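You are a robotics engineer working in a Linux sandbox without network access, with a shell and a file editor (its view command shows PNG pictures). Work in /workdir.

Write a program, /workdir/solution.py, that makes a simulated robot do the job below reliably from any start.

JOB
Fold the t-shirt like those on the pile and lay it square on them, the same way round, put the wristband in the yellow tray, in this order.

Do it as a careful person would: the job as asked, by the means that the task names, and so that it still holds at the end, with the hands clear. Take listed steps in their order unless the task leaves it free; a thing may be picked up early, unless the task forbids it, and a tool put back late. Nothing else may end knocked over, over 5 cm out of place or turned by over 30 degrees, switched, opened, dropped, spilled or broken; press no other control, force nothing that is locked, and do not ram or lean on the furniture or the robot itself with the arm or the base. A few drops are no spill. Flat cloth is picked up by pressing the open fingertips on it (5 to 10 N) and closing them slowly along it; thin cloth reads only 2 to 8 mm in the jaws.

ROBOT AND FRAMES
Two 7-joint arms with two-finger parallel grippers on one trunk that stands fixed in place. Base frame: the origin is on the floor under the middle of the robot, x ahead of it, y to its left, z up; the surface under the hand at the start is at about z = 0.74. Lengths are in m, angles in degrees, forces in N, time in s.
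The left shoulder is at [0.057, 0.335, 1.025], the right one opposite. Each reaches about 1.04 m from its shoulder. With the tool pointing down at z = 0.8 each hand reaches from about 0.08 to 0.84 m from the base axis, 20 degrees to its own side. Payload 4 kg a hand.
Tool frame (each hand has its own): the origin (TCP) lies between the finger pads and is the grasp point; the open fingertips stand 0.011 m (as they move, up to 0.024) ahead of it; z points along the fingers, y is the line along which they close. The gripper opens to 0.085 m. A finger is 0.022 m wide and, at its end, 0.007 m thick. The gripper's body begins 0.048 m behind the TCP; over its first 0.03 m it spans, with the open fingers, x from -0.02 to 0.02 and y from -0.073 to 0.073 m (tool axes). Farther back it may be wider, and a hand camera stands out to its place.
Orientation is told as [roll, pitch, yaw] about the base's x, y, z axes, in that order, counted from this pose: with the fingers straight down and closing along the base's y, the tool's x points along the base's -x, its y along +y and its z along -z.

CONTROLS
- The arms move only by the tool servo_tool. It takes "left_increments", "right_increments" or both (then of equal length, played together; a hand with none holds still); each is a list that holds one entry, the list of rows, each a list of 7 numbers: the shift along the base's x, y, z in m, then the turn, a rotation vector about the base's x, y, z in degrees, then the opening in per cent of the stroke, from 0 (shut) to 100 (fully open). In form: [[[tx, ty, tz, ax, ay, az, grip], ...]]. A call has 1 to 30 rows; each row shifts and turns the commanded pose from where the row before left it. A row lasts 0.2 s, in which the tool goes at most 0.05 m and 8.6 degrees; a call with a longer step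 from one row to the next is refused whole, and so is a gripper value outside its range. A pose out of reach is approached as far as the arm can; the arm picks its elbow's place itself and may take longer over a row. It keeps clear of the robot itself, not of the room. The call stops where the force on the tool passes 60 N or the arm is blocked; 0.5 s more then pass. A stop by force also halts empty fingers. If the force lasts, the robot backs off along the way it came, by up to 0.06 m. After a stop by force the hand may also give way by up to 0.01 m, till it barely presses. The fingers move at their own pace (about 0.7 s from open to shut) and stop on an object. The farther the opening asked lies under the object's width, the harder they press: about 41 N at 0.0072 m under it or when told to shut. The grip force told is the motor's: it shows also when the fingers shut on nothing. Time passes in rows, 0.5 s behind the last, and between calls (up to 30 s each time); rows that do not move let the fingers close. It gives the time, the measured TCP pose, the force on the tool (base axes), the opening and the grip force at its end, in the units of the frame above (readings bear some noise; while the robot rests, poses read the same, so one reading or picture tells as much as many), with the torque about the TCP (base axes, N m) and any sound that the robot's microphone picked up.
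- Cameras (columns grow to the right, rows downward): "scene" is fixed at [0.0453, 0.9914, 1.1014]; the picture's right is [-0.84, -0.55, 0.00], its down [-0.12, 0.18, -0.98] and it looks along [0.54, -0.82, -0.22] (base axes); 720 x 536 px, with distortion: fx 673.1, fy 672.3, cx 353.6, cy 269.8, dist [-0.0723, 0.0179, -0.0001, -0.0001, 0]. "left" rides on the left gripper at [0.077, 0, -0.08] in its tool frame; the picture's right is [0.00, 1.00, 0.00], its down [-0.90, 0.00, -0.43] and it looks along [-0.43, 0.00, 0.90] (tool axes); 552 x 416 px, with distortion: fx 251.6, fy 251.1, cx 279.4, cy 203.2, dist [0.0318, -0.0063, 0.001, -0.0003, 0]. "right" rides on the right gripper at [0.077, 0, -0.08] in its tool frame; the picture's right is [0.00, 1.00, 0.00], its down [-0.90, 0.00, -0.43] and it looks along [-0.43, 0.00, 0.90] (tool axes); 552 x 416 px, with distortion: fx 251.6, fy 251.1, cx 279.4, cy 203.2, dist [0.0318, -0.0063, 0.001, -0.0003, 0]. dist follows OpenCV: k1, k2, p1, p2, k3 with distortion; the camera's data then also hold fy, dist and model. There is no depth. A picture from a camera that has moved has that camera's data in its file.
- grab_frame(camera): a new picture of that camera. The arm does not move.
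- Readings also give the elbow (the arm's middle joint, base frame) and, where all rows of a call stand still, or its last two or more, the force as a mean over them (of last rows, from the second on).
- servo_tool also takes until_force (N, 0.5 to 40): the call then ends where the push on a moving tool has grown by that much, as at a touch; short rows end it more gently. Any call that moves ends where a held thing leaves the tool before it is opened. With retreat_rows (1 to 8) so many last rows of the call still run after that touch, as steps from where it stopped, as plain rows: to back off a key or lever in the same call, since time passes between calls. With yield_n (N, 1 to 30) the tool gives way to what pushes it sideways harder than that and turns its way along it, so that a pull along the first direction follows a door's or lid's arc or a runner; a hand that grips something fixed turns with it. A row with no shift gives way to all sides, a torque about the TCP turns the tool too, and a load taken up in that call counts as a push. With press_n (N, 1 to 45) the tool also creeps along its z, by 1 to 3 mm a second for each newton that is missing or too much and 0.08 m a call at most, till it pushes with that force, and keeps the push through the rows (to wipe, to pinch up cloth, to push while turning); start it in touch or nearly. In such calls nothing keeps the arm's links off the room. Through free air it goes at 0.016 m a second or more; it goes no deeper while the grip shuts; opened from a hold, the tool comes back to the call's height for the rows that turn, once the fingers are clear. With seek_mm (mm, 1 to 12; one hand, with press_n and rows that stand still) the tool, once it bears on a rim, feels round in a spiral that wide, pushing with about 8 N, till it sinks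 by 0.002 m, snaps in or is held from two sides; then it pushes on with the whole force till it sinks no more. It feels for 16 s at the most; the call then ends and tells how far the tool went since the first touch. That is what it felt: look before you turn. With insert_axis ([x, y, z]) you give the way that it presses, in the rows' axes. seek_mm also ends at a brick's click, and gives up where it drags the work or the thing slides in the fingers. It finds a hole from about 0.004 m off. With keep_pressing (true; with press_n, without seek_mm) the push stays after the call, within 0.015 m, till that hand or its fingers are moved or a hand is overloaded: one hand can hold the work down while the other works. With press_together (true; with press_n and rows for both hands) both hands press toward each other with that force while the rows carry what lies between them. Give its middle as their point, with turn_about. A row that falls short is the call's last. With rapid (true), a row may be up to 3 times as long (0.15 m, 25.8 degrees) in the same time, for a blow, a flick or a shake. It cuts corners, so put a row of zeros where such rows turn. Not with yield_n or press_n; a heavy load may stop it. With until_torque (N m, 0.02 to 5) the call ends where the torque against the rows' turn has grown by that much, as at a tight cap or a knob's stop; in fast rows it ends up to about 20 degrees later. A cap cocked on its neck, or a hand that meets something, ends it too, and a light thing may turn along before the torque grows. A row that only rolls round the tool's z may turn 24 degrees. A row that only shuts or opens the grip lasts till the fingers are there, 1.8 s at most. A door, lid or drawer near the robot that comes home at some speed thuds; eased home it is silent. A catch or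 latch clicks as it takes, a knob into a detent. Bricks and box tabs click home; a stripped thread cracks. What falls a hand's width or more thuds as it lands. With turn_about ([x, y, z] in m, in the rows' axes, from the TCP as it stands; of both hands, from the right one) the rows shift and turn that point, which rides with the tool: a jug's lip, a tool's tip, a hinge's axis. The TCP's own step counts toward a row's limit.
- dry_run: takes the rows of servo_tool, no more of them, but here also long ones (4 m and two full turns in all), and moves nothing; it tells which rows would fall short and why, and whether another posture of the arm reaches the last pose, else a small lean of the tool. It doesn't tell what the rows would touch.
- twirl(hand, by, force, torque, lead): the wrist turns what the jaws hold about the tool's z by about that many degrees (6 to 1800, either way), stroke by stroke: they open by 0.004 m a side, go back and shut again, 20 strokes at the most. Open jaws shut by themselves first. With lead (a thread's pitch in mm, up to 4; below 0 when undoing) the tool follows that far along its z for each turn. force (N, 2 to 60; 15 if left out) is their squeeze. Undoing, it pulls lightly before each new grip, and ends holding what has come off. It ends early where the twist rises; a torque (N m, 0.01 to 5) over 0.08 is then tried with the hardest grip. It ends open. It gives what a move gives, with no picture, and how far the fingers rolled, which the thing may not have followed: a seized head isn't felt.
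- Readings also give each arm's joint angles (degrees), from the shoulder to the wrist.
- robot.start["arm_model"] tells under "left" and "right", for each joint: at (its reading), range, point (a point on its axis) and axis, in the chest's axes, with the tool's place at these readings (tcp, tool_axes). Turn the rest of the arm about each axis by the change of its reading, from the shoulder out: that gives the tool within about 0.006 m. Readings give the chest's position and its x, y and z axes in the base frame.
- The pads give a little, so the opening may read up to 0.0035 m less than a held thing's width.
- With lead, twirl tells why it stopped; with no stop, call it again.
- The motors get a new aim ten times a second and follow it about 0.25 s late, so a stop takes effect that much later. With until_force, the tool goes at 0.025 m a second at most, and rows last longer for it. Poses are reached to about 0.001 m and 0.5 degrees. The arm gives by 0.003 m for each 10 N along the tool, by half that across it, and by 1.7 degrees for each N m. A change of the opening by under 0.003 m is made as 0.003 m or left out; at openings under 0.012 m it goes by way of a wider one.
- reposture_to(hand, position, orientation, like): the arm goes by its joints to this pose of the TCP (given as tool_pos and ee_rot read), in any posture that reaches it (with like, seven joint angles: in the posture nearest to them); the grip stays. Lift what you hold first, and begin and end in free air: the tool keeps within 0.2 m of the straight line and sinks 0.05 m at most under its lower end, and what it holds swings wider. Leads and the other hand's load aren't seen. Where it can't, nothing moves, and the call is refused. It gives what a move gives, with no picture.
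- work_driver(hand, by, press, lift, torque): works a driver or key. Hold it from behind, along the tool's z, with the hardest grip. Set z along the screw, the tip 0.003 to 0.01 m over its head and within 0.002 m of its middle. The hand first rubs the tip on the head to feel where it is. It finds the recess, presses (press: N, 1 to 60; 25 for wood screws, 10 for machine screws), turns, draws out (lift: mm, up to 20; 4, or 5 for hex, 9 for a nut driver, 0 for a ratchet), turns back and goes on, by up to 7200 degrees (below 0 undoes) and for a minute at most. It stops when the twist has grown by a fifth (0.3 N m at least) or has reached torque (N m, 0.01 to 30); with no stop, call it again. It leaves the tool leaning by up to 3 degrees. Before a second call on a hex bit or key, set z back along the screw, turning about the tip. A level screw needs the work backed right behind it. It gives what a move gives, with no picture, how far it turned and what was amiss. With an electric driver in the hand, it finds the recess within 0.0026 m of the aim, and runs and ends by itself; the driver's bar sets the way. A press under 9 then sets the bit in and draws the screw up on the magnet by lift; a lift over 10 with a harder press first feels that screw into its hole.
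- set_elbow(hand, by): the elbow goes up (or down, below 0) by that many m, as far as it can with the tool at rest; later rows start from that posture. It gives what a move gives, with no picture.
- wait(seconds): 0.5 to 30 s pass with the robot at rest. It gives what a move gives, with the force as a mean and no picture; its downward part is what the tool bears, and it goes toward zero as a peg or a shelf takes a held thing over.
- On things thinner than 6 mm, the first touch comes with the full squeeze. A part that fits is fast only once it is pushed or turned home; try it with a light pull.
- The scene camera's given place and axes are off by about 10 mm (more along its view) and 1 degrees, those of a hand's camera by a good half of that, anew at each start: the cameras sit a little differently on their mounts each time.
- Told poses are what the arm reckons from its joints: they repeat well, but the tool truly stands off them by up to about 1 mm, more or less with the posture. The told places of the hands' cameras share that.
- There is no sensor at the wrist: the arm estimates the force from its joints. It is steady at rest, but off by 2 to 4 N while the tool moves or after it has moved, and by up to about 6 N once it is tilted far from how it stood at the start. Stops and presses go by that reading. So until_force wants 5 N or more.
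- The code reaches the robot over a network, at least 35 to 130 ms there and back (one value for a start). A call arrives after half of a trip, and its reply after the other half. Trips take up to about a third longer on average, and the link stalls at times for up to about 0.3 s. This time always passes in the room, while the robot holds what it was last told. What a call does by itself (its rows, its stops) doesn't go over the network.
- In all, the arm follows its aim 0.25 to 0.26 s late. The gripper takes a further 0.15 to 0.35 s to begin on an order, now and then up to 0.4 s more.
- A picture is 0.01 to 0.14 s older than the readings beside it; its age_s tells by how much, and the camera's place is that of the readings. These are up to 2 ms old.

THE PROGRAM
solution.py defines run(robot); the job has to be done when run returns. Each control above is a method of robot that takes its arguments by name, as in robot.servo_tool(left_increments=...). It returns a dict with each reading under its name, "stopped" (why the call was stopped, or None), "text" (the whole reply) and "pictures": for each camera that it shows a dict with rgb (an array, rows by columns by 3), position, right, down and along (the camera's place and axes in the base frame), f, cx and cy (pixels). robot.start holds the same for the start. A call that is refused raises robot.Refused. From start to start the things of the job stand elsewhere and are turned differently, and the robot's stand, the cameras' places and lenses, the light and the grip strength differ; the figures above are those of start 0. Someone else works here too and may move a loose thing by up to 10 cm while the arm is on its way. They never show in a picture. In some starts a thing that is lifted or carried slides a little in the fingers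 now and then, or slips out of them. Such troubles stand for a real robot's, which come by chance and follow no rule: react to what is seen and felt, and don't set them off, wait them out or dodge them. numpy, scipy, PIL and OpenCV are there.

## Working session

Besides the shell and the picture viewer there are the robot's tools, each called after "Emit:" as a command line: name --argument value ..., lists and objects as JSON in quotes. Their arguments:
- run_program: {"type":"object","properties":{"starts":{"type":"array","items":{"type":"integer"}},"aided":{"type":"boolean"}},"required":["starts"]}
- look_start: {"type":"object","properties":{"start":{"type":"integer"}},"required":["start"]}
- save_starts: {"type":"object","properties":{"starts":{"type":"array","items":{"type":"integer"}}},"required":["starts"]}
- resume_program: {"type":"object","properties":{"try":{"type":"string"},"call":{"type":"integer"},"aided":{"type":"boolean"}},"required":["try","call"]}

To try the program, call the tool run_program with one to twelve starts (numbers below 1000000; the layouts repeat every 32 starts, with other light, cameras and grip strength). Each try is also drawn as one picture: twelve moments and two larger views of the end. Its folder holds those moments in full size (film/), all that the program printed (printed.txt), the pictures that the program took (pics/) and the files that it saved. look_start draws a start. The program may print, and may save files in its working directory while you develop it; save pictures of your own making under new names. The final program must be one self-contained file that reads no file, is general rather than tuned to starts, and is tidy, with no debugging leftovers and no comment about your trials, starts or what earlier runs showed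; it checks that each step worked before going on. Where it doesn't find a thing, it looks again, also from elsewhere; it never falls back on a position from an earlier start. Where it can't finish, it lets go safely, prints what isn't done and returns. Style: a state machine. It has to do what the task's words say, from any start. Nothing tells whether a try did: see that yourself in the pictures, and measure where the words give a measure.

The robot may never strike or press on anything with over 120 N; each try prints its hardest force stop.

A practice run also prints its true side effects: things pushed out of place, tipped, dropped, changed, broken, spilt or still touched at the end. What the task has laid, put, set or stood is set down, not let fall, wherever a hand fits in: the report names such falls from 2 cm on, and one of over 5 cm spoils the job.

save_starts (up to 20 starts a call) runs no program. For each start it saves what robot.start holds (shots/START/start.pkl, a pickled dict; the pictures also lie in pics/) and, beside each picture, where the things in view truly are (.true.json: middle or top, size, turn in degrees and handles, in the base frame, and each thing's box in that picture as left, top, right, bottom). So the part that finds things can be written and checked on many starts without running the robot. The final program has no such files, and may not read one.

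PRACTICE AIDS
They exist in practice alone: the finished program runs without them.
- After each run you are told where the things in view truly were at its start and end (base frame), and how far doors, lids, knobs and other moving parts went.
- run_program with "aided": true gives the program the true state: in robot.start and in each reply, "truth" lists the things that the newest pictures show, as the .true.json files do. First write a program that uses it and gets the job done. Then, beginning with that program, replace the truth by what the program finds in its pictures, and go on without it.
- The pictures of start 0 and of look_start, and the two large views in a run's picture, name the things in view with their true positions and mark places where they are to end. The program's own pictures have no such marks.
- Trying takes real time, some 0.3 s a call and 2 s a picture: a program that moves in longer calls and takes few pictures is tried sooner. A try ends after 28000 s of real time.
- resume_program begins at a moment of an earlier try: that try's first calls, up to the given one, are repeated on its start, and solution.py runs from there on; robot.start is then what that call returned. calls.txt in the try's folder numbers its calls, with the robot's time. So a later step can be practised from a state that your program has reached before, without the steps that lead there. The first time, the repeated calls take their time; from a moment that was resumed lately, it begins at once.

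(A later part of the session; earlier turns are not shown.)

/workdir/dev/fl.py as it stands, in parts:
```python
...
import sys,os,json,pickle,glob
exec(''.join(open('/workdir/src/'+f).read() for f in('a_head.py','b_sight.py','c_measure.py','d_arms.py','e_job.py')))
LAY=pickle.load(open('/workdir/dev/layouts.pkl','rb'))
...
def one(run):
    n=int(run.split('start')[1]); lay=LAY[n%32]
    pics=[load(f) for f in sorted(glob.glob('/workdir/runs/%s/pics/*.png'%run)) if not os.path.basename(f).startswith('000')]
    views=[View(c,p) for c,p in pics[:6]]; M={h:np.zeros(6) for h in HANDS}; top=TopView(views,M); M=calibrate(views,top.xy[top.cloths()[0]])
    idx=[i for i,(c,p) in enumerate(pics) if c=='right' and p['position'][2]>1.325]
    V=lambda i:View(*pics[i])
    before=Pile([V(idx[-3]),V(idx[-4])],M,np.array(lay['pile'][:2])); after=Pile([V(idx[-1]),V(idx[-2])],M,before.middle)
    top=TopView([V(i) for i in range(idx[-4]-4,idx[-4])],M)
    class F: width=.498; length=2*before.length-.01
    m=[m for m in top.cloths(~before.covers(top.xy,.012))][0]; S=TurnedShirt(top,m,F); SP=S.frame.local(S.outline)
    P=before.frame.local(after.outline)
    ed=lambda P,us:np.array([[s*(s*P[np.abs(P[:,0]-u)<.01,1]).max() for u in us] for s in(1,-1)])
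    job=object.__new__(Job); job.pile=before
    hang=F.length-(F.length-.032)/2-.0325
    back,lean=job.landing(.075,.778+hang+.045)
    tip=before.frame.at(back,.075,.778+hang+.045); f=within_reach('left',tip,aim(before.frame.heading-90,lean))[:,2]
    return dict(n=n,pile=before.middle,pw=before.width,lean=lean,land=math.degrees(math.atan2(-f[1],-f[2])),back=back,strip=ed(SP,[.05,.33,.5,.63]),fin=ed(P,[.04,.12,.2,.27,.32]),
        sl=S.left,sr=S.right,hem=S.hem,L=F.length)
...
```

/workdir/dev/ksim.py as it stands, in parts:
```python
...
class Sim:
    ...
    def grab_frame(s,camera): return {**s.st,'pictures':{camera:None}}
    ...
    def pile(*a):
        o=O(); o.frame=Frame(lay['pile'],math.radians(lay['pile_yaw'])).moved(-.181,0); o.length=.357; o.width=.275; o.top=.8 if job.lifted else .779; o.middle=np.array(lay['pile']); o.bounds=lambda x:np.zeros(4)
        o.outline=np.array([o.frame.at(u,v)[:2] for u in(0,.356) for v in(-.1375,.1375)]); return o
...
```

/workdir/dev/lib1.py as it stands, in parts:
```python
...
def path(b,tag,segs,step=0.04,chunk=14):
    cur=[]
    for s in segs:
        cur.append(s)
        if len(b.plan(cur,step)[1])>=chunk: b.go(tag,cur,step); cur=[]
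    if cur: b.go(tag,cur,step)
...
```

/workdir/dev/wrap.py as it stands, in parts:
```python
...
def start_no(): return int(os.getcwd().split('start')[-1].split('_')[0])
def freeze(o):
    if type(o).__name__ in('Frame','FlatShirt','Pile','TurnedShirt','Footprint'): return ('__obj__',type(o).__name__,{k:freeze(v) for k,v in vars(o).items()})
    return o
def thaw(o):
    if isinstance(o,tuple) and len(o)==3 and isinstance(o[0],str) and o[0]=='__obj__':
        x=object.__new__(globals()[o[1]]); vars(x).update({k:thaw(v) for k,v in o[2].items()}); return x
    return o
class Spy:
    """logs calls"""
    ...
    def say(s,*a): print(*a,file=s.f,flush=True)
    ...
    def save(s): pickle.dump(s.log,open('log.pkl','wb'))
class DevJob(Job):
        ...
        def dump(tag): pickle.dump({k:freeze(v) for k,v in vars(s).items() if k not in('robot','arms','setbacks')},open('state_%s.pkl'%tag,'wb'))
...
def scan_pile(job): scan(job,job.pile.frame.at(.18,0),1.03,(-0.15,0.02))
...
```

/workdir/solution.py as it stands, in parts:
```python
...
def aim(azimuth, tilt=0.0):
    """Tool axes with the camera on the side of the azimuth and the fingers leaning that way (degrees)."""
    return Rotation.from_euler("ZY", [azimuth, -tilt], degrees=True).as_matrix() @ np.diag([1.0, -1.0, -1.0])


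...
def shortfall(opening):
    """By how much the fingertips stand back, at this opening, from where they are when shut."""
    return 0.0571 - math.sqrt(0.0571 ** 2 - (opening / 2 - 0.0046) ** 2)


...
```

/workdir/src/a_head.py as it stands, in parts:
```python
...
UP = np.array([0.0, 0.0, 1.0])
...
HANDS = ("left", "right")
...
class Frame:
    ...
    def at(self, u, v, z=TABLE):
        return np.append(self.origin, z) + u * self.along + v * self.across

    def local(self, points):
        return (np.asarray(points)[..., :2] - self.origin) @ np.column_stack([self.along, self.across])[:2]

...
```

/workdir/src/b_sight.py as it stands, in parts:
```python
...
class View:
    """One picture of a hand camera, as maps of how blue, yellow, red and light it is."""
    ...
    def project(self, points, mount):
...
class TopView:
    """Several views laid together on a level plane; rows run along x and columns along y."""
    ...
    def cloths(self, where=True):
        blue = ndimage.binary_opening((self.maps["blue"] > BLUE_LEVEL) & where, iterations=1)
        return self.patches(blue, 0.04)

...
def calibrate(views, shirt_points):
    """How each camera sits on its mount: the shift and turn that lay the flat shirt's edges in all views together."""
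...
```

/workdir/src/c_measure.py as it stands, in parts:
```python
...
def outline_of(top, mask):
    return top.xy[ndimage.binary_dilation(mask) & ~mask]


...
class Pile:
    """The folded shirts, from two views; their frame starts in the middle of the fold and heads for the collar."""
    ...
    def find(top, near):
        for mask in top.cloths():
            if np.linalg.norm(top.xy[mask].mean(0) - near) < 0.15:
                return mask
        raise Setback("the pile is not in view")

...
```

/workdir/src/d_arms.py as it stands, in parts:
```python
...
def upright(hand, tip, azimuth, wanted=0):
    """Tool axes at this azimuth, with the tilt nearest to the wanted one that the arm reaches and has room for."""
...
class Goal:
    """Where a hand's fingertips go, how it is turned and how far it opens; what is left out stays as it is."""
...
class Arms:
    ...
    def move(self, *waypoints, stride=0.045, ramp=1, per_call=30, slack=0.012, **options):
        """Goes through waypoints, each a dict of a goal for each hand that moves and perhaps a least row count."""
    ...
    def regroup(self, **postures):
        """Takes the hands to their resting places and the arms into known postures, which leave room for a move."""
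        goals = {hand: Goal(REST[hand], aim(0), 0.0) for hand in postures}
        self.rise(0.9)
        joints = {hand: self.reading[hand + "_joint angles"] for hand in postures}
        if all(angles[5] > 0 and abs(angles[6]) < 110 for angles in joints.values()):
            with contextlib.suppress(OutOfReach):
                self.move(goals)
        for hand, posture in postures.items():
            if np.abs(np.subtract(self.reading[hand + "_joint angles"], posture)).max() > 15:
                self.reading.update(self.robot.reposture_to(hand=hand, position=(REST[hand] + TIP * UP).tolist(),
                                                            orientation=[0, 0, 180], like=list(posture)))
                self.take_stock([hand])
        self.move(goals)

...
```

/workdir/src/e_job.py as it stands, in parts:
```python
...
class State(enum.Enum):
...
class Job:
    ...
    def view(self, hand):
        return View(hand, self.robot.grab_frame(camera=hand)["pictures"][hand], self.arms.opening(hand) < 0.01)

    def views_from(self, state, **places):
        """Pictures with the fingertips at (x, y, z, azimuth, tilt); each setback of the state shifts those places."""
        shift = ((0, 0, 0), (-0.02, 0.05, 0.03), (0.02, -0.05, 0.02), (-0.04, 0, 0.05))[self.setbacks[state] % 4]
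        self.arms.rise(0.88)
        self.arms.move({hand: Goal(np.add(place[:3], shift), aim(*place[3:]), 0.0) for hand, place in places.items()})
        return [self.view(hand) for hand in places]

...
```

```bash
cd /workdir && ls runs/041_start1029 runs/041_start1029/pics | head -70; sed -n 70,110p runs/041_start1029/calls.txt; cat dev/rep.sh; cat dev/letgo.py | head -60
```

```text
runs/041_start1029:
calls.txt
film
film.png
pics
printed.txt
solution.py

runs/041_start1029/pics:
000_left.json
000_left.png
000_right.json
000_right.png
000_scene.json
000_scene.png
007_left.json
007_left.png
008_right.json
008_right.png
011_left.json
011_left.png
012_right.json
012_right.png
014_left.json
014_left.png
015_right.json
015_right.png
018_right.json
018_right.png
020_right.json
020_right.png
027_left.json
027_left.png
028_right.json
028_right.png
046_left.json
046_left.png
047_right.json
047_right.png
049_left.json
049_left.png
050_right.json
050_right.png
056_left.json
056_left.png
057_right.json
057_right.png
075_left.json
075_left.png
076_right.json
076_right.png
078_left.json
078_left.png
079_right.json
079_right.png
082_right.json
082_right.png
084_right.json
084_right.png
094_left.json
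094_left.png
095_right.json
095_right.png
113_right.json
113_right.png
116_right.json
116_right.png
121_right.json
121_right.png
126_left.json
70 128.0 s servo_tool
71 129.7 s reposture_to
72 130.4 s servo_tool
73 133.6 s servo_tool
74 133.7 s grab_frame
75 133.8 s grab_frame
76 135.4 s servo_tool
77 144.0 s servo_tool
78 144.9 s servo_tool
79 148.3 s servo_tool
80 152.3 s servo_tool
81 154.5 s servo_tool
82 156.0 s servo_tool
83 158.4 s servo_tool
84 159.3 s servo_tool
85 161.6 s servo_tool
86 163.4 s servo_tool
87 167.2 s servo_tool
88 168.0 s servo_tool
89 170.0 s servo_tool
90 170.1 s grab_frame
91 172.0 s servo_tool
92 172.1 s grab_frame
93 175.3 s servo_tool
94 177.5 s reposture_to
95 178.3 s servo_tool
96 179.9 s servo_tool
97 179.9 s grab_frame
98 181.6 s servo_tool
99 182.4 s servo_tool
100 184.3 s servo_tool
101 184.4 s grab_frame
102 185.3 s servo_tool
103 186.0 s servo_tool
104 187.6 s servo_tool
105 187.7 s grab_frame
106 188.9 s servo_tool
107 189.0 s grab_frame
108 190.3 s servo_tool
109 191.8 s servo_tool
110 194.8 s servo_tool
#!/bin/bash
# rep.sh RUN starts...: table and height maps
r=$1; shift; R=$(for s in "$@"; do echo ${r}_start$s; done)
python3 dev/tab.py $R; python3 dev/hm.py view/hm.png scan_pile $(echo $R | cut -d' ' -f1-6) >/dev/null; python3 dev/hm.py view/hm2.png scan_pile $(echo $R | cut -d' ' -f7-12) >/dev/null
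python3 -c "
import cv2,numpy as np
a,b=cv2.imread('view/hm.png'),cv2.imread('view/hm2.png'); w=max(a.shape[1],b.shape[1])
cv2.imwrite('view/hm.png',np.vstack([np.pad(x,((0,0),(0,w-x.shape[1]),(0,0))) for x in(a,b)]))"
grep -HE 'stopped|out of reach|short' runs/${r}_*/trace.txt | grep -v 'changed by as much' | cut -c10-200
import sys,glob,pickle,numpy as np
for d in sorted(sum([glob.glob('runs/%s*'%a) for a in sys.argv[1:]],[])):
    try: L=pickle.load(open(d+'/log.pkl','rb'))
    except Exception: continue
    S=[r for g,r in L if g=='stack' and 'left_force' in r]
    idx=[i for i,r in enumerate(S) if all(0.001<r.get(h+'_opening',0)<.015 for h in('left','right'))]
    if not idx: continue
    i=idx[-1]
    T=lambda r:(r['right_force'][1]-r['left_force'][1])/2
    touch=[r['right_tool_pos'][2]-.0245 for r in S[:idx[0]] if r.get('stopped')]
    print(d[5:],'L%-2d'%(int(d.split('start')[1].split('_')[0])%32),'T',' '.join('%4.1f'%T(r) for r in S[i-1:i+3]),'| o %.1f %.1f'%(1000*S[i]['left_opening'],1000*S[i]['right_opening']),'| zr %.4f'%(S[i]['right_tool_pos'][2]-.0245),'Fz %.1f %.1f'%(S[i]['left_force'][2],S[i]['right_force'][2]),np.round(touch,4))
```

```bash
cd /workdir && cat > dev/mk_nudge.py <<'E'
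"""mk_nudge.py run exp.py: builds solution.py = src + wrap + state of that clean run + experiment"""
import sys,os,json,pickle,glob,base64,zlib
SRC=''.join(open('/workdir/src/'+f).read() for f in('a_head.py','b_sight.py','c_measure.py','d_arms.py','e_job.py'))
WR=open('/workdir/dev/wrap.py').read(); exec(SRC+WR)
LAY=pickle.load(open('/workdir/dev/layouts.pkl','rb'))
def load(f):
    p={k:np.array(v) if isinstance(v,list) and k!='dist' else v for k,v in json.load(open(f[:-4]+'.json')).items()}
    p['rgb']=cv2.imread(f)[...,::-1].copy(); return f.split('_')[-1][:-4],p
ST={}
for run_ in sys.argv[2:]:
    n=int(run_.split('start')[1]); lay=LAY[n%32]
    pics=[load(f) for f in sorted(glob.glob('/workdir/runs/%s/pics/*.png'%run_)) if not os.path.basename(f).startswith('000')]
    views=[View(c,p) for c,p in pics[:6]]; M={h:np.zeros(6) for h in HANDS}; top=TopView(views,M); M=calibrate(views,top.xy[top.cloths()[0]])
    idx=[i for i,(c,p) in enumerate(pics) if c=='right' and p['position'][2]>1.325]; V=lambda i:View(*pics[i])
    before=Pile([V(idx[-3]),V(idx[-4])],M,np.array(lay['pile'][:2]))
    ST[n]=dict(mounts=M,pile=freeze(before))
    calls=open('/workdir/runs/%s/calls.txt'%run_).read().split('\n'); k=0; gi=[int(c.split()[0]) for c in calls if 'grab_frame' in c]
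    print(run_,'resume at call',gi[idx[-2]]-1,'top',before.top)
open('/workdir/solution.py','w').write(SRC+WR+'\nimport base64,zlib\nST=pickle.loads(zlib.decompress(base64.b64decode(%r)))\n'%base64.b64encode(zlib.compress(pickle.dumps(ST)))+open(sys.argv[1]).read())
E
cat > dev/nudge1.py <<'E'
def run(robot):
    spy=Spy(robot); spy.tag='nudge'; job=DevJob(spy); st=ST[start_no()]; job.mounts=st['mounts']; job.pile=pile=thaw(st['pile']); arms=job.arms; F=pile.frame; top=.778
    pickle.dump(st,open('st.pkl','wb'))
    def shot(tag):
        spy.tag='shot '+tag; x,y=pile.middle; job.views_from(State.CHECK_PILE,right=(x-.072,y,1.235,0,10)); spy.tag='nudge'
    def push(side,u,v1,z,opening=0.0,az=0):
        a,b=F.at(u,side*.185,top+z),F.at(u,side*v1,top+z); ax=upright('right',a,F.heading+az)
        arms.move({'right':Goal(a+.08*UP,ax,opening)},{'rows':3,'right':Goal(a)})
        arms.move({'rows':6,'right':Goal(b)},{'rows':2,'right':Goal()})
        spy.tag='close'; spy.grab_frame(camera='right'); spy.tag='nudge'
        arms.move({'rows':3,'right':Goal(a)},{'right':Goal(a+.08*UP)})
    def sweep(side,v1,z):
        a,b=F.at(.12,side*(v1+.012),top+z),F.at(.37,side*v1,top+z); ax=upright('right',b,F.heading)
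        arms.move({'right':Goal(a+.08*UP,ax,0.)},{'rows':3,'right':Goal(a)})
        arms.move({'rows':3,'right':Goal(F.at(.18,side*v1,top+z))},{'rows':9,'right':Goal(b)})
        arms.move({'right':Goal(b+.08*UP+side*.02*F.across)})
    try:
        shot('0')
        push(1,.30,.145,.003); shot('push L .30 145')
        sweep(-1,.143,.003); shot('sweep R 143')
        push(1,.28,.145,.003,.06,-90); shot('push L open')
    except Exception: spy.say(traceback.format_exc()); print(traceback.format_exc()[-400:])
    finally: spy.save()
E
cat > dev/nv.py <<'E'
"""nv.py out runs: shots of a nudge experiment"""
import sys,os,json,pickle,glob
exec(''.join(open('/workdir/src/'+f).read() for f in('a_head.py','b_sight.py','c_measure.py','d_arms.py','e_job.py'))+open('/workdir/dev/wrap.py').read())
rows=[]
for run_ in sys.argv[2:]:
    d='/workdir/runs/'+run_; st=pickle.load(open(d+'/st.pkl','rb')); M=st['mounts']; pile=thaw(st['pile']); F=pile.frame; ims=[]
    for tag,r in pickle.load(open(d+'/log.pkl','rb')):
        if tag.startswith('shot') and 'right' in r.get('pictures',{}) and 'calls' in r and r['pictures']['right']['position'][2]>1.3:
            v=View('right',r['pictures']['right']); top=TopView([v],M,.798); P=F.local(outline_of(top,Pile.find(top,pile.middle)))
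            j=lambda x:' '.join('%3.0f'%(1000*abs(y)) for y in x); ed=[[s*(s*P[np.abs(P[:,0]-u)<.01,1]).max() for u in(.04,.12,.2,.24,.28,.32)] for s in(1,-1)]
            print(run_,'%-22s'%tag,'L',j(ed[0]),' R',j(ed[1]))
            res=.0012; U,V=np.meshgrid(np.arange(.41,-.04,-res),np.arange(.19,-.19,-res),indexing='ij'); XY=F.origin+U[...,None]*F.along[:2]+V[...,None]*F.across[:2]
            a,b=v.project(np.dstack([XY,np.full(U.shape,.798)]),M['right']); im=cv2.remap(v.picture['rgb'][...,::-1].copy(),a,b,cv2.INTER_CUBIC)
            im=np.clip(im*(115/np.median(im[100:280,80:240])),0,255).astype('u1'); px=lambda u,w:(int((.19-w)/res),int((.41-u)/res))
            cv2.rectangle(im,px(.36,.143),px(0,-.143),(0,0,255),1); cv2.putText(im,tag[5:],(4,18),0,.55,(0,0,255),2); ims.append(im)
    rows+=ims+[ims[0]*0]*(-len(ims)%4)
cv2.imwrite(sys.argv[1],np.vstack([np.hstack(rows[i:i+4]) for i in range(0,len(rows),4)]))
E
python3 dev/mk_nudge.py dev/nudge1.py 041_start1029 && python3 -m py_compile solution.py
```

```text
041_start1029 resume at call 89 top 0.7731667306137525
```

Emit:
resume_program --try "041_start1029" --call 89

```text
start 1029: the program ran to its end; ended at 203 s after 19 calls; force stops 0; side effects: none; picture: runs/042_start1029/film.png
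truly, at the start (base frame, m): blue antistatic t-shirt middle [0.571, 0.05, 0.742], its own corners (two of the hem, then the upper outer ends) [[0.201, -0.194, 0.742], [0.207, 0.303, 0.742], [0.758, 0.41, 0.742], [0.749, -0.314, 0.741]], the middle of its top edge [0.882, 0.046, 0.742], 100% lying open; wristband middle [0.722, 0.492, 0.75], turned -14.0 degrees; yellow tray top [0.645, -0.46, 0.744], turned -90.0 degrees; yellow tray middle [0.645, -0.46, 0.752], turned -90.0 degrees; folded blue t-shirt middle [0.377, -0.516, 0.769], turned -89.0 degrees; folded blue t-shirt middle [0.395, -0.523, 0.749], turned -91.0 degrees
truly, at the end (base frame, m): blue antistatic t-shirt middle [0.383, -0.522, 0.791], its own corners (two of the hem, then the upper outer ends) [[0.519, -0.447, 0.784], [0.565, -0.602, 0.776], [0.459, -0.542, 0.784], [0.478, -0.512, 0.797]], the middle of its top edge [0.538, -0.507, 0.781], 28% lying open; wristband middle [0.722, 0.492, 0.75], turned -14.0 degrees
```

```bash
cd /workdir && cat runs/042_start1029/trace.txt | cut -c1-170; python3 dev/nv.py view/nv.png 042_start1029
```

```text
#1/1 shot 0 n=3 t=171.3 wall=2  
     r [0.3007, -0.516, 1.2591] F [-0.6, -1.2, -0.1] o 0.0 24.9 [-20  -4  22  72  -5 105  40]
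#3/3 nudge n=14 t=174.8 wall=9  
     r [0.4941, -0.3287, 0.8052] F [1.6, -2.7, -0.7] o 0.0 24.6 [  1  36   1 107   0  37   1]
#4/4 nudge n=8 t=177.0 wall=38  
     r [0.495, -0.3689, 0.8058] F [0.0, 0.8, -1.2] o 0.0 25.1 [ -5  36   0 107   0  38   6]
#6/6 nudge n=5 t=178.7 wall=68  
     r [0.4944, -0.3293, 0.8859] F [-0.6, -1.9, -2.0] o 0.0 24.7 [  1  28   1 103   0  50   1]
#7/7 shot push L .30 145 n=11 t=181.5 wall=72  
     r [0.3004, -0.5162, 1.2591] F [3.1, -1.5, -1.0] o 0.0 25.2 [-22  -4  20  72  -5 105  41]
#9/9 nudge n=13 t=184.8 wall=84  
     r [0.3193, -0.6723, 0.8053] F [0.3, -0.9, 2.1] o 0.0 25.0 [-39  36  20 109 -18  38  70]
#10/10 nudge n=12 t=187.7 wall=145  
     r [0.5692, -0.656, 0.8056] F [-0.5, -2.3, 0.1] o 0.0 25.2 [-22  54  21  68 -19  61  46]
#11/11 nudge n=2 t=188.7 wall=148  
     r [0.57, -0.6755, 0.8854] F [1.4, -0.8, -0.1] o 0.0 25.2 [-24  50  22  60 -17  72  45]
#12/12 shot sweep R 143 n=11 t=191.6 wall=152  
     r [0.3011, -0.5165, 1.2598] F [1.8, -4.5, -0.1] o 0.0 25.4 [-17  -4  24  72  -5 105  40]
#14/14 nudge n=14 t=195.5 wall=160  
     r [0.4748, -0.3297, 0.8048] F [2.3, -1.5, 0.1] o 0.0607 0.0 [ -1  34   0 111   0  35 -89]
#15/15 nudge n=8 t=197.7 wall=196  
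     r [0.4753, -0.3701, 0.8055] F [-0.1, -1.9, -1.2] o 0.0607 0.0 [ -6  34   0 111   0  35 -83]
#17/17 nudge n=5 t=199.5 wall=219  
     r [0.4749, -0.33, 0.8852] F [0.7, -2.0, -2.4] o 0.0607 0.0 [ -1  26  -1 106   0  48 -89]
#18/18 shot push L open n=11 t=203.2 wall=225  
     r [0.3018, -0.5161, 1.2591] F [2.7, 0.1, 0.0] o 0.0 25.0 [  6  -7  43  72  -1 105  36]
042_start1029 shot 0                 L 131 136 152 160 161 161  R 143 142 148 152 153 153
042_start1029 shot push L .30 145    L 131 136 152 158 157 149  R 141 142 148 152 153 154
042_start1029 shot sweep R 143       L 131 132 152 160 159 153  R 153 154 148 142 141 138
042_start1029 shot push L open       L 129 132 150 154 155 151  R 153 156 148 144 141 139
```

View /workdir/view/nv.png

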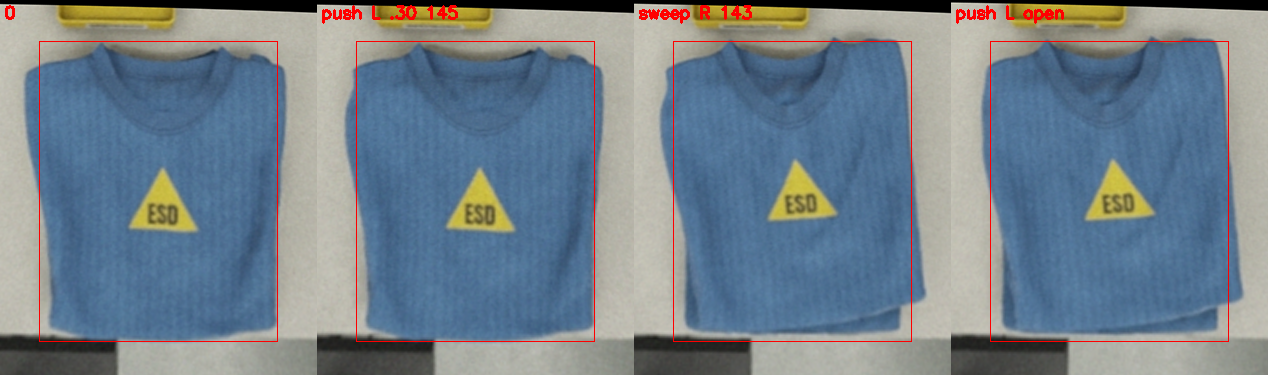

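```bash
cd /workdir && cat > dev/nudge2.py <<'E'
def run(robot):
    spy=Spy(robot); spy.tag='nudge'; job=DevJob(spy); st=ST[start_no()]; job.mounts=st['mounts']; job.pile=pile=thaw(st['pile']); arms=job.arms; F=pile.frame; top=.778
    pickle.dump(st,open('st.pkl','wb'))
    def shot(tag):
        spy.tag='shot '+tag; x,y=pile.middle; job.views_from(State.CHECK_PILE,right=(x-.072,y,1.235,0,10)); spy.tag='nudge'
    def push(side,u,v1,z,opening,tilt,az=None):
        ax=aim(F.heading+(-90*side if az is None else az),tilt*(1 if az is None else -side*az/90)); sf=shortfall(opening)*ax[:,2]
        a,b=F.at(u,side*.185,top+z)+sf,F.at(u,side*v1,top+z)+sf
        arms.move({'right':Goal(a+.08*UP,ax,opening)},{'rows':3,'right':Goal(a)})
        arms.move({'rows':6,'right':Goal(b)},{'rows':1,'right':Goal()})
        spy.tag='close'; spy.grab_frame(camera='right'); spy.tag='nudge'
        arms.move({'rows':3,'right':Goal(a)},{'right':Goal(a+.08*UP)})
        shot('%+d u%.2f v%.0f z%.0f o%.0f t%d'%(side,u,1000*v1,1000*z,1000*opening,tilt))
    try:
        for p in PUSHES: push(*p)
    except Exception: spy.say(traceback.format_exc()); print(traceback.format_exc()[-400:])
    finally: spy.save()
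E
(cat dev/nudge2.py; echo "PUSHES=[(1,.27,.134,.005,.07,0),(-1,.28,.136,.005,.07,0,-90)]") > /tmp/e.py; python3 dev/mk_nudge.py /tmp/e.py 041_start1029
```

```text
041_start1029 resume at call 89 top 0.7731667306137525
```

Emit:
resume_program --try "041_start1029" --call 89

```text
start 1029: the program ran to its end; ended at 192 s after 14 calls; force stops 0; side effects: none; picture: runs/043_start1029/film.png
truly, at the start (base frame, m): blue antistatic t-shirt middle [0.571, 0.05, 0.742], its own corners (two of the hem, then the upper outer ends) [[0.201, -0.194, 0.742], [0.207, 0.303, 0.742], [0.758, 0.41, 0.742], [0.749, -0.314, 0.741]], the middle of its top edge [0.882, 0.046, 0.742], 100% lying open; wristband middle [0.722, 0.492, 0.75], turned -14.0 degrees; yellow tray top [0.645, -0.46, 0.744], turned -90.0 degrees; yellow tray middle [0.645, -0.46, 0.752], turned -90.0 degrees; folded blue t-shirt middle [0.377, -0.516, 0.769], turned -89.0 degrees; folded blue t-shirt middle [0.395, -0.523, 0.749], turned -91.0 degrees
truly, at the end (base frame, m): blue antistatic t-shirt middle [0.37, -0.52, 0.791], its own corners (two of the hem, then the upper outer ends) [[0.516, -0.452, 0.784], [0.544, -0.62, 0.788], [0.45, -0.55, 0.784], [0.471, -0.521, 0.799]], the middle of its top edge [0.536, -0.518, 0.781], 28% lying open; wristband middle [0.722, 0.492, 0.75], turned -14.0 degrees
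```

```bash
cd /workdir; (cat dev/nudge2.py; echo "PUSHES=[(1,.27,.132,.007,.07,35),(-1,.28,.134,.007,.07,30)]") > /tmp/e.py; python3 dev/mk_nudge.py /tmp/e.py 041_start1029
```

```text
041_start1029 resume at call 89 top 0.7731667306137525
```

Emit:
resume_program --try "041_start1029" --call 89

```text
start 1029: the program ran to its end; ended at 195 s after 14 calls; force stops 0; side effects: none; picture: runs/044_start1029/film.png
truly, at the start (base frame, m): blue antistatic t-shirt middle [0.571, 0.05, 0.742], its own corners (two of the hem, then the upper outer ends) [[0.201, -0.194, 0.742], [0.207, 0.303, 0.742], [0.758, 0.41, 0.742], [0.749, -0.314, 0.741]], the middle of its top edge [0.882, 0.046, 0.742], 100% lying open; wristband middle [0.722, 0.492, 0.75], turned -14.0 degrees; yellow tray top [0.645, -0.46, 0.744], turned -90.0 degrees; yellow tray middle [0.645, -0.46, 0.752], turned -90.0 degrees; folded blue t-shirt middle [0.377, -0.516, 0.769], turned -89.0 degrees; folded blue t-shirt middle [0.395, -0.523, 0.749], turned -91.0 degrees
truly, at the end (base frame, m): blue antistatic t-shirt middle [0.37, -0.52, 0.791], its own corners (two of the hem, then the upper outer ends) [[0.516, -0.451, 0.784], [0.544, -0.622, 0.786], [0.45, -0.55, 0.784], [0.471, -0.521, 0.799]], the middle of its top edge [0.536, -0.517, 0.781], 29% lying open; wristband middle [0.722, 0.492, 0.75], turned -14.0 degrees
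```

```bash
cd /workdir; python3 dev/nv.py view/nv.png 043_start1029 044_start1029; cat runs/044_start1029/trace.txt | cut -c1-170
```

```text
043_start1029 shot +1 u0.27 v134 z5 o70 t0 L 131 134 147 150 153 145  R 143 142 148 152 153 153
043_start1029 shot -1 u0.28 v136 z5 o70 t0 L 131 134 147 150 155 145  R 143 142 146 146 147 143
044_start1029 shot +1 u0.27 v132 z7 o70 t35 L 131 136 149 152 155 149  R 141 142 148 152 153 152
044_start1029 shot -1 u0.28 v134 z7 o70 t30 L 131 136 149 152 155 149  R 141 142 148 148 149 148
#1/1 nudge n=14 t=174.0 wall=5  
     r [0.4642, -0.3205, 0.7978] F [-1.9, 0.3, 0.1] o 0.0707 0.0 [-120  -62 -117  106  -26   46  -82]
#2/2 nudge n=7 t=176.0 wall=20  
     r [0.4648, -0.3736, 0.798] F [0.7, 0.5, 0.9] o 0.0707 0.2 [-127  -60 -118  110  -26   39  -76]
#4/4 nudge n=5 t=177.6 wall=34  
     r [0.4637, -0.3202, 0.8782] F [0.0, -1.8, -1.9] o 0.0707 0.1 [-118  -54 -110  104  -19   54  -81]
#5/5 shot +1 u0.27 v132 z7 o70 t35 n=1 t=178.4 wall=36  
     r [0.4638, -0.3202, 0.9003] F [-1.9, -1.1, -2.8] o 0.0707 0.1 [-117  -52 -108  102  -17   57  -81]
#6/6 shot +1 u0.27 v132 z7 o70 t35 n=11 t=181.9 wall=41  
     r [0.3009, -0.5155, 1.2591] F [3.0, -0.2, -1.1] o 0.0 24.1 [-16  -5  25  72  -4 105  40]
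#8/8 nudge n=14 t=185.5 wall=46  
     r [0.4805, -0.7072, 0.7986] F [2.0, -0.5, -1.6] o 0.0707 0.0 [-50  67   5  46 -22  92 148]
#9/9 nudge n=7 t=187.5 wall=57  
     r [0.48, -0.6563, 0.799] F [2.3, -5.2, -1.4] o 0.0707 0.1 [-47  61   4  60 -22  84 148]
#11/11 nudge n=5 t=189.9 wall=71  
     r [0.4812, -0.706, 0.878] F [0.8, -2.7, -1.3] o 0.0705 0.0 [-50  62   5  42 -22 100 145]
#12/12 shot -1 u0.28 v134 z7 o70 t30 n=1 t=190.8 wall=71  
     r [0.4802, -0.7068, 0.9005] F [0.8, -4.3, -1.8] o 0.0705 0.1 [-50  61   5  40 -22 103 144]
#13/13 shot -1 u0.28 v134 z7 o70 t30 n=11 t=194.5 wall=75  
     r [0.3019, -0.5159, 1.2584] F [0.5, -2.6, -1.7] o 0.0 22.1 [-31  -4  12  72  -6 105  41]
```

View /workdir/view/nv.png

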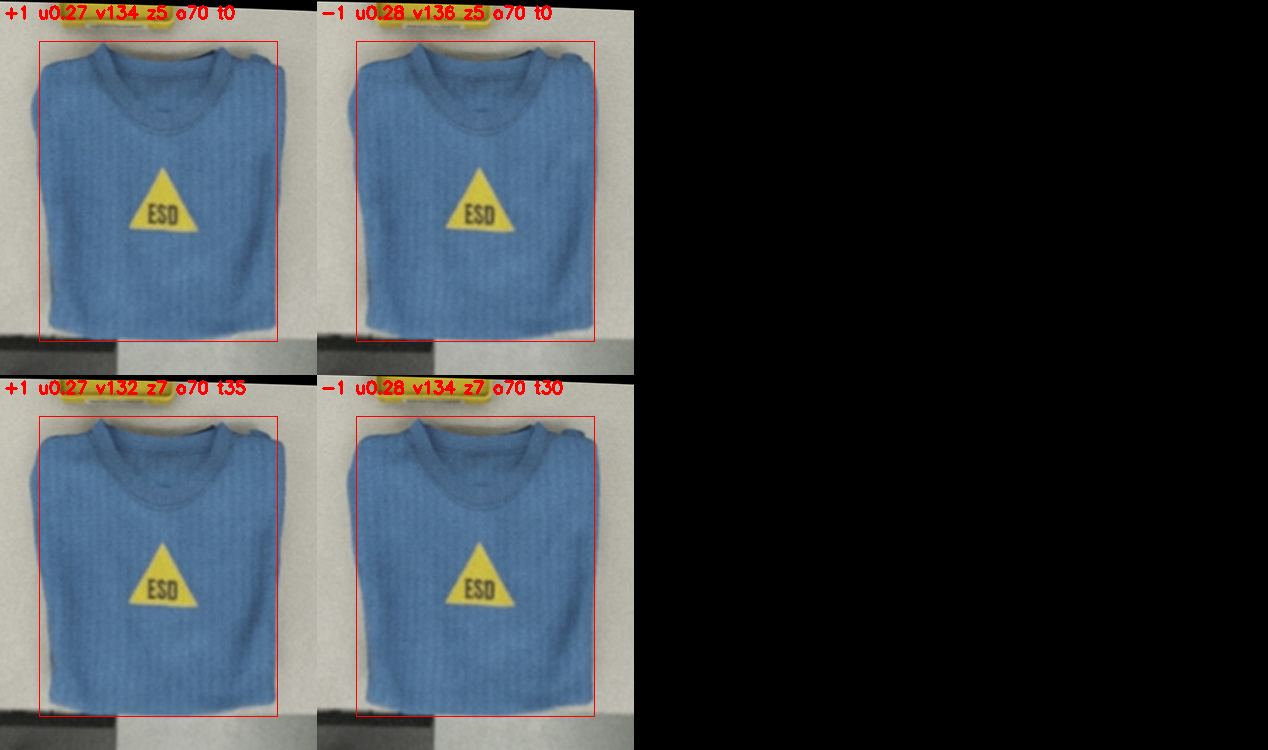

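```bash
cd /workdir && (cat dev/nudge2.py; echo "PUSHES=[(1,.295,.130,.005,.035,0),(1,.225,.130,.005,.035,0),(-1,.28,.126,.005,.055,0,-90)]") > /tmp/e.py; python3 dev/mk_nudge.py /tmp/e.py 041_start1029
```

```text
041_start1029 resume at call 89 top 0.7731667306137525
```

Emit:
resume_program --try "041_start1029" --call 89

```text
start 1029: the program ran to its end; ended at 204 s after 19 calls; force stops 0; side effects: none; picture: runs/045_start1029/film.png
truly, at the start (base frame, m): blue antistatic t-shirt middle [0.571, 0.05, 0.742], its own corners (two of the hem, then the upper outer ends) [[0.201, -0.194, 0.742], [0.207, 0.303, 0.742], [0.758, 0.41, 0.742], [0.749, -0.314, 0.741]], the middle of its top edge [0.882, 0.046, 0.742], 100% lying open; wristband middle [0.722, 0.492, 0.75], turned -14.0 degrees; yellow tray top [0.645, -0.46, 0.744], turned -90.0 degrees; yellow tray middle [0.645, -0.46, 0.752], turned -90.0 degrees; folded blue t-shirt middle [0.377, -0.516, 0.769], turned -89.0 degrees; folded blue t-shirt middle [0.395, -0.523, 0.749], turned -91.0 degrees
truly, at the end (base frame, m): blue antistatic t-shirt middle [0.37, -0.52, 0.792], its own corners (two of the hem, then the upper outer ends) [[0.517, -0.454, 0.783], [0.541, -0.613, 0.788], [0.45, -0.55, 0.784], [0.471, -0.521, 0.799]], the middle of its top edge [0.536, -0.518, 0.781], 28% lying open; wristband middle [0.722, 0.492, 0.75], turned -14.0 degrees
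```

```bash
cd /workdir; (cat dev/nudge2.py; echo "PUSHES=[(1,.275,.124,.005,.05,0),(1,.275,.114,.005,.05,0),(-1,.28,.126,.013,.055,0,-90)]") > /tmp/e.py; python3 dev/mk_nudge.py /tmp/e.py 041_start1029
```

```text
041_start1029 resume at call 89 top 0.7731667306137525
```

Emit:
resume_program --try "041_start1029" --call 89

```text
start 1029: the program ran to its end; ended at 204 s after 20 calls; force stops 0; side effects: none; picture: runs/046_start1029/film.png
truly, at the start (base frame, m): blue antistatic t-shirt middle [0.571, 0.05, 0.742], its own corners (two of the hem, then the upper outer ends) [[0.201, -0.194, 0.742], [0.207, 0.303, 0.742], [0.758, 0.41, 0.742], [0.749, -0.314, 0.741]], the middle of its top edge [0.882, 0.046, 0.742], 100% lying open; wristband middle [0.722, 0.492, 0.75], turned -14.0 degrees; yellow tray top [0.645, -0.46, 0.744], turned -90.0 degrees; yellow tray middle [0.645, -0.46, 0.752], turned -90.0 degrees; folded blue t-shirt middle [0.377, -0.516, 0.769], turned -89.0 degrees; folded blue t-shirt middle [0.395, -0.523, 0.749], turned -91.0 degrees
truly, at the end (base frame, m): blue antistatic t-shirt middle [0.371, -0.522, 0.792], its own corners (two of the hem, then the upper outer ends) [[0.521, -0.463, 0.785], [0.543, -0.616, 0.787], [0.45, -0.55, 0.784], [0.471, -0.523, 0.8]], the middle of its top edge [0.537, -0.522, 0.781], 27% lying open; wristband middle [0.722, 0.492, 0.75], turned -14.0 degrees
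```

```bash
cd /workdir; python3 dev/nv.py view/nv.png 045_start1029 046_start1029; ls runs/046_start1029/pics
```

```text
045_start1029 shot +1 u0.29 v130 z5 o35 t0 L 131 136 148 152 147 147  R 141 142 148 152 153 152
045_start1029 shot +1 u0.23 v130 z5 o35 t0 L 131 136 141 140 141 141  R 143 142 148 152 153 152
045_start1029 shot -1 u0.28 v126 z5 o55 t0 L 131 136 141 140 141 141  R 143 142 144 142 141 137
046_start1029 shot +1 u0.28 v124 z5 o50 t0 L 133 134 144 142 141 137  R 141 142 148 152 153 153
046_start1029 shot +1 u0.28 v114 z5 o50 t0 L 133 132 141 136 137 135  R 141 142 148 152 153 153
046_start1029 shot -1 u0.28 v126 z13 o55 t0 L 133 132 141 138 137 135  R 141 142 146 146 145 141
117_right.json
117_right.png
122_right.json
122_right.png
126_right.json
126_right.png
130_right.json
130_right.png
134_right.json
134_right.png
137_right.json
137_right.png
```

View /workdir/view/nv.png

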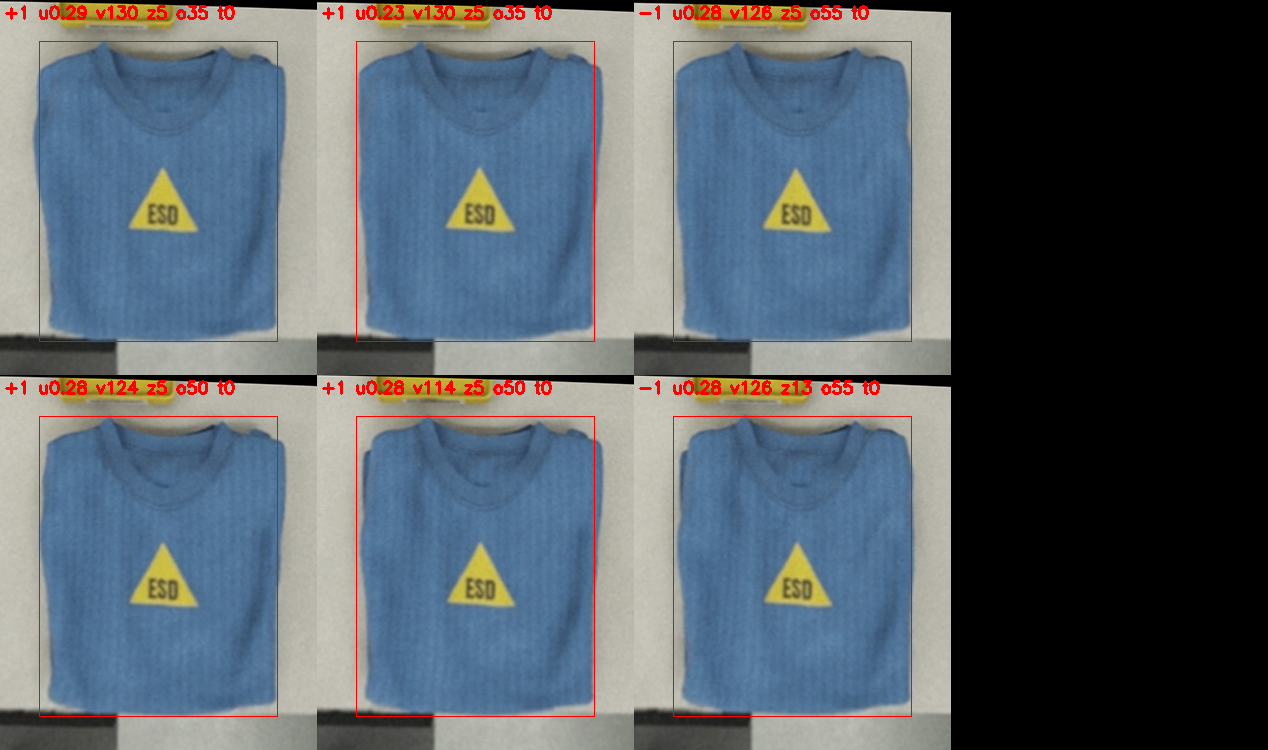

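```bash
cd /workdir; cat dev/hm.py; python3 - <<'E'
s=open('/workdir/dev/nudge2.py').read()
s=s.replace("        for p in PUSHES: push(*p)\n","        spy.tag='scan0'; scan_pile(job)\n        for p in PUSHES: push(*p)\n        spy.tag='scan_pile'; scan_pile(job)\n        pickle.dump(job.mounts,open('mounts.pkl','wb'))\n        for t in('scan0','scan_pile'): pickle.dump(st,open('state_%s.pkl'%t,'wb'))\n")
open('/workdir/dev/nudge3.py','w').write(s)
E
(cat dev/nudge3.py; echo "PUSHES=[(1,.225,.131,.005,.035,0),(1,.30,.131,.005,.035,0),(-1,.225,.131,.005,.035,0,-90),(-1,.30,.131,.005,.035,0,-90)]") > /tmp/e.py; python3 dev/mk_nudge.py /tmp/e.py 041_start1029
```

```text
"""hm.py out tag runs...: height maps by plane sweep"""
import sys,pickle; sys.path.insert(0,'/workdir/dev')
exec(''.join(open('/workdir/src/'+f).read() for f in('a_head.py','b_sight.py','c_measure.py')))
def hmap(run,tag):
    L=pickle.load(open('/workdir/runs/%s/log.pkl'%run,'rb')); M=pickle.load(open('/workdir/runs/%s/mounts.pkl'%run,'rb'))
    pics=[p for t,r in L if t==tag for c,p in r.get('pictures',{}).items()]
    if not pics: return None
    pile=tag=='scan_pile'; st=pickle.load(open('/workdir/runs/%s/state_%s.pkl'%(run,tag),'rb')); f=st['pile' if pile else 'shirt'][2]['frame'][2]; F=Frame(f['origin'],f['yaw'])
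    res=0.0015; us=np.arange(0.39 if pile else 0.72,-0.03,-res); vs=np.arange(0.18,-0.18,-res); U,V=np.meshgrid(us,vs,indexing='ij')
    XY=F.origin+U[...,None]*F.along[:2]+V[...,None]*F.across[:2]; z0=0.779 if pile else 0.74; zs=z0+np.arange(-0.012 if pile else -0.004,0.056 if pile else 0.04,0.002)
    views=[View('right',p) for p in pics]; G=[]
    for v in views:
        g=np.log(v.picture['rgb'].astype('f4').sum(2)+20); G.append((cv2.GaussianBlur(g,(0,0),0.7)-cv2.GaussianBlur(g,(0,0),4),cv2.erode(v.free.astype('f4'),np.ones((15,15)),borderValue=0),v.picture['rgb'].astype('f4')))
    C=[]
    for z in zs:
        P=np.dstack([XY,np.full(U.shape,z)]); S=0;S2=0;N=0
        for v,(g,fr,_) in zip(views,G):
            a,b=v.project(P,M['right']); w=cv2.remap(fr,a,b,cv2.INTER_LINEAR); x=cv2.remap(g,a,b,cv2.INTER_LINEAR); x=x/np.sqrt(cv2.GaussianBlur(x*x,(0,0),4)+1e-5)
            S=S+w*x; S2=S2+w*x*x; N=N+w
        C.append(cv2.GaussianBlur(((S*S-S2)/np.maximum(N*(N-1),1)).astype('f4'),(0,0),4))
    C=np.array(C); H=zs[C.argmax(0)]; H=cv2.medianBlur(H.astype('f4'),5); H=cv2.GaussianBlur(H,(0,0),1.5)
    P=np.dstack([XY,H]); acc=0;tot=1e-9
    for v,(g,fr,rgb) in zip(views,G):
        a,b=v.project(P,M['right']); pl,_=v.pose(M['right']); w=cv2.remap(fr,a,b,cv2.INTER_LINEAR)*((pl[2]-H)/np.linalg.norm(P-pl,axis=2))**12; acc=acc+w[...,None]*cv2.remap(rgb,a,b,cv2.INTER_LINEAR); tot=tot+w
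    rgb=acc/tot[...,None]; cloth=ndimage.binary_fill_holes((rgb[...,2]-rgb[...,0])/(rgb[...,2]+rgb[...,0]+1)>0.125)
    im=cv2.applyColorMap(np.clip((H-z0)/(0.05 if pile else 0.025)*255,0,255).astype('u1'),cv2.COLORMAP_TURBO); im[~cloth]=255
    pic=np.clip(rgb[...,::-1]*120/np.median(rgb[cloth].mean(1)),0,255).astype('u1')
    if pile:
        for x in(im,pic): cv2.rectangle(x,(int((.18-.143)/res),int((.39-.365)/res)),(int((.18+.143)/res),int((.39+.007)/res)),(0,0,255),1)
    h=(H-z0)[ndimage.binary_erosion(cloth,iterations=8)]*1000; print(run,tag,'height mm p10/50/90/99',np.percentile(h,[10,50,90,99]).round(0))
    cv2.putText(pic,run.split('start')[1],(4,18),0,0.6,(0,0,255),2)
    return np.vstack([pic,im]) if pile else im
if __name__=='__main__':
    rows=[np.hstack([x for x in(hmap(r,tag) for r in sys.argv[3:]) if x is not None]) for tag in sys.argv[2].split(',')]
    w=max(r.shape[1] for r in rows); cv2.imwrite(sys.argv[1],np.vstack([np.pad(r,((0,0),(0,w-r.shape[1]),(0,0))) for r in rows]))
041_start1029 resume at call 89 top 0.7731667306137525
```

Emit:
resume_program --try "041_start1029" --call 89

```text
start 1029: the program ran to its end; ended at 235 s after 56 calls; force stops 0; side effects: none; picture: runs/047_start1029/film.png
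truly, at the start (base frame, m): blue antistatic t-shirt middle [0.571, 0.05, 0.742], its own corners (two of the hem, then the upper outer ends) [[0.201, -0.194, 0.742], [0.207, 0.303, 0.742], [0.758, 0.41, 0.742], [0.749, -0.314, 0.741]], the middle of its top edge [0.882, 0.046, 0.742], 100% lying open; wristband middle [0.722, 0.492, 0.75], turned -14.0 degrees; yellow tray top [0.645, -0.46, 0.744], turned -90.0 degrees; yellow tray middle [0.645, -0.46, 0.752], turned -90.0 degrees; folded blue t-shirt middle [0.377, -0.516, 0.769], turned -89.0 degrees; folded blue t-shirt middle [0.395, -0.523, 0.749], turned -91.0 degrees
truly, at the end (base frame, m): blue antistatic t-shirt middle [0.37, -0.519, 0.792], its own corners (two of the hem, then the upper outer ends) [[0.517, -0.454, 0.784], [0.54, -0.621, 0.788], [0.45, -0.55, 0.784], [0.471, -0.521, 0.799]], the middle of its top edge [0.536, -0.518, 0.781], 28% lying open; wristband middle [0.722, 0.492, 0.75], turned -14.0 degrees; folded blue t-shirt middle [0.377, -0.516, 0.769], turned -89.0 degrees; folded blue t-shirt middle [0.395, -0.523, 0.749], turned -91.0 degrees; yellow tray middle [0.645, -0.46, 0.752], turned -90.0 degrees
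```

```bash
cd /workdir; python3 dev/nv.py view/nv.png 047_start1029; sed -i "s/pile=tag=='scan_pile'/pile=tag in('scan_pile','scan0')/" dev/hm.py; python3 dev/hm.py view/hm.png scan0,scan_pile 047_start1029; python3 -c "
import cv2,numpy as np
a=cv2.imread('view/hm.png'); h=a.shape[0]//2; a=np.hstack([a[:h],a[h:]]); a=cv2.resize(a,None,fx=1.3,fy=1.3); b=cv2.imread('view/nv.png')
w=max(a.shape[1],b.shape[1]); cv2.imwrite('view/hm.png',np.vstack([np.pad(x,((0,0),(0,w-x.shape[1]),(0,0))) for x in(b,a)]))"
```

```text
047_start1029 shot +1 u0.23 v131 z5 o35 t0 L 131 134 143 148 157 157  R 141 142 148 152 153 153
047_start1029 shot +1 u0.30 v131 z5 o35 t0 L 131 134 143 146 143 147  R 141 142 148 152 153 153
047_start1029 shot -1 u0.23 v131 z5 o35 t0 L 133 136 144 146 145 149  R 141 142 142 140 149 150
047_start1029 shot -1 u0.30 v131 z5 o35 t0 L 131 134 143 146 143 149  R 143 144 143 140 139 137
047_start1029 scan0 height mm p10/50/90/99 [15. 22. 30. 37.]
047_start1029 scan_pile height mm p10/50/90/99 [15. 23. 36. 44.]
```

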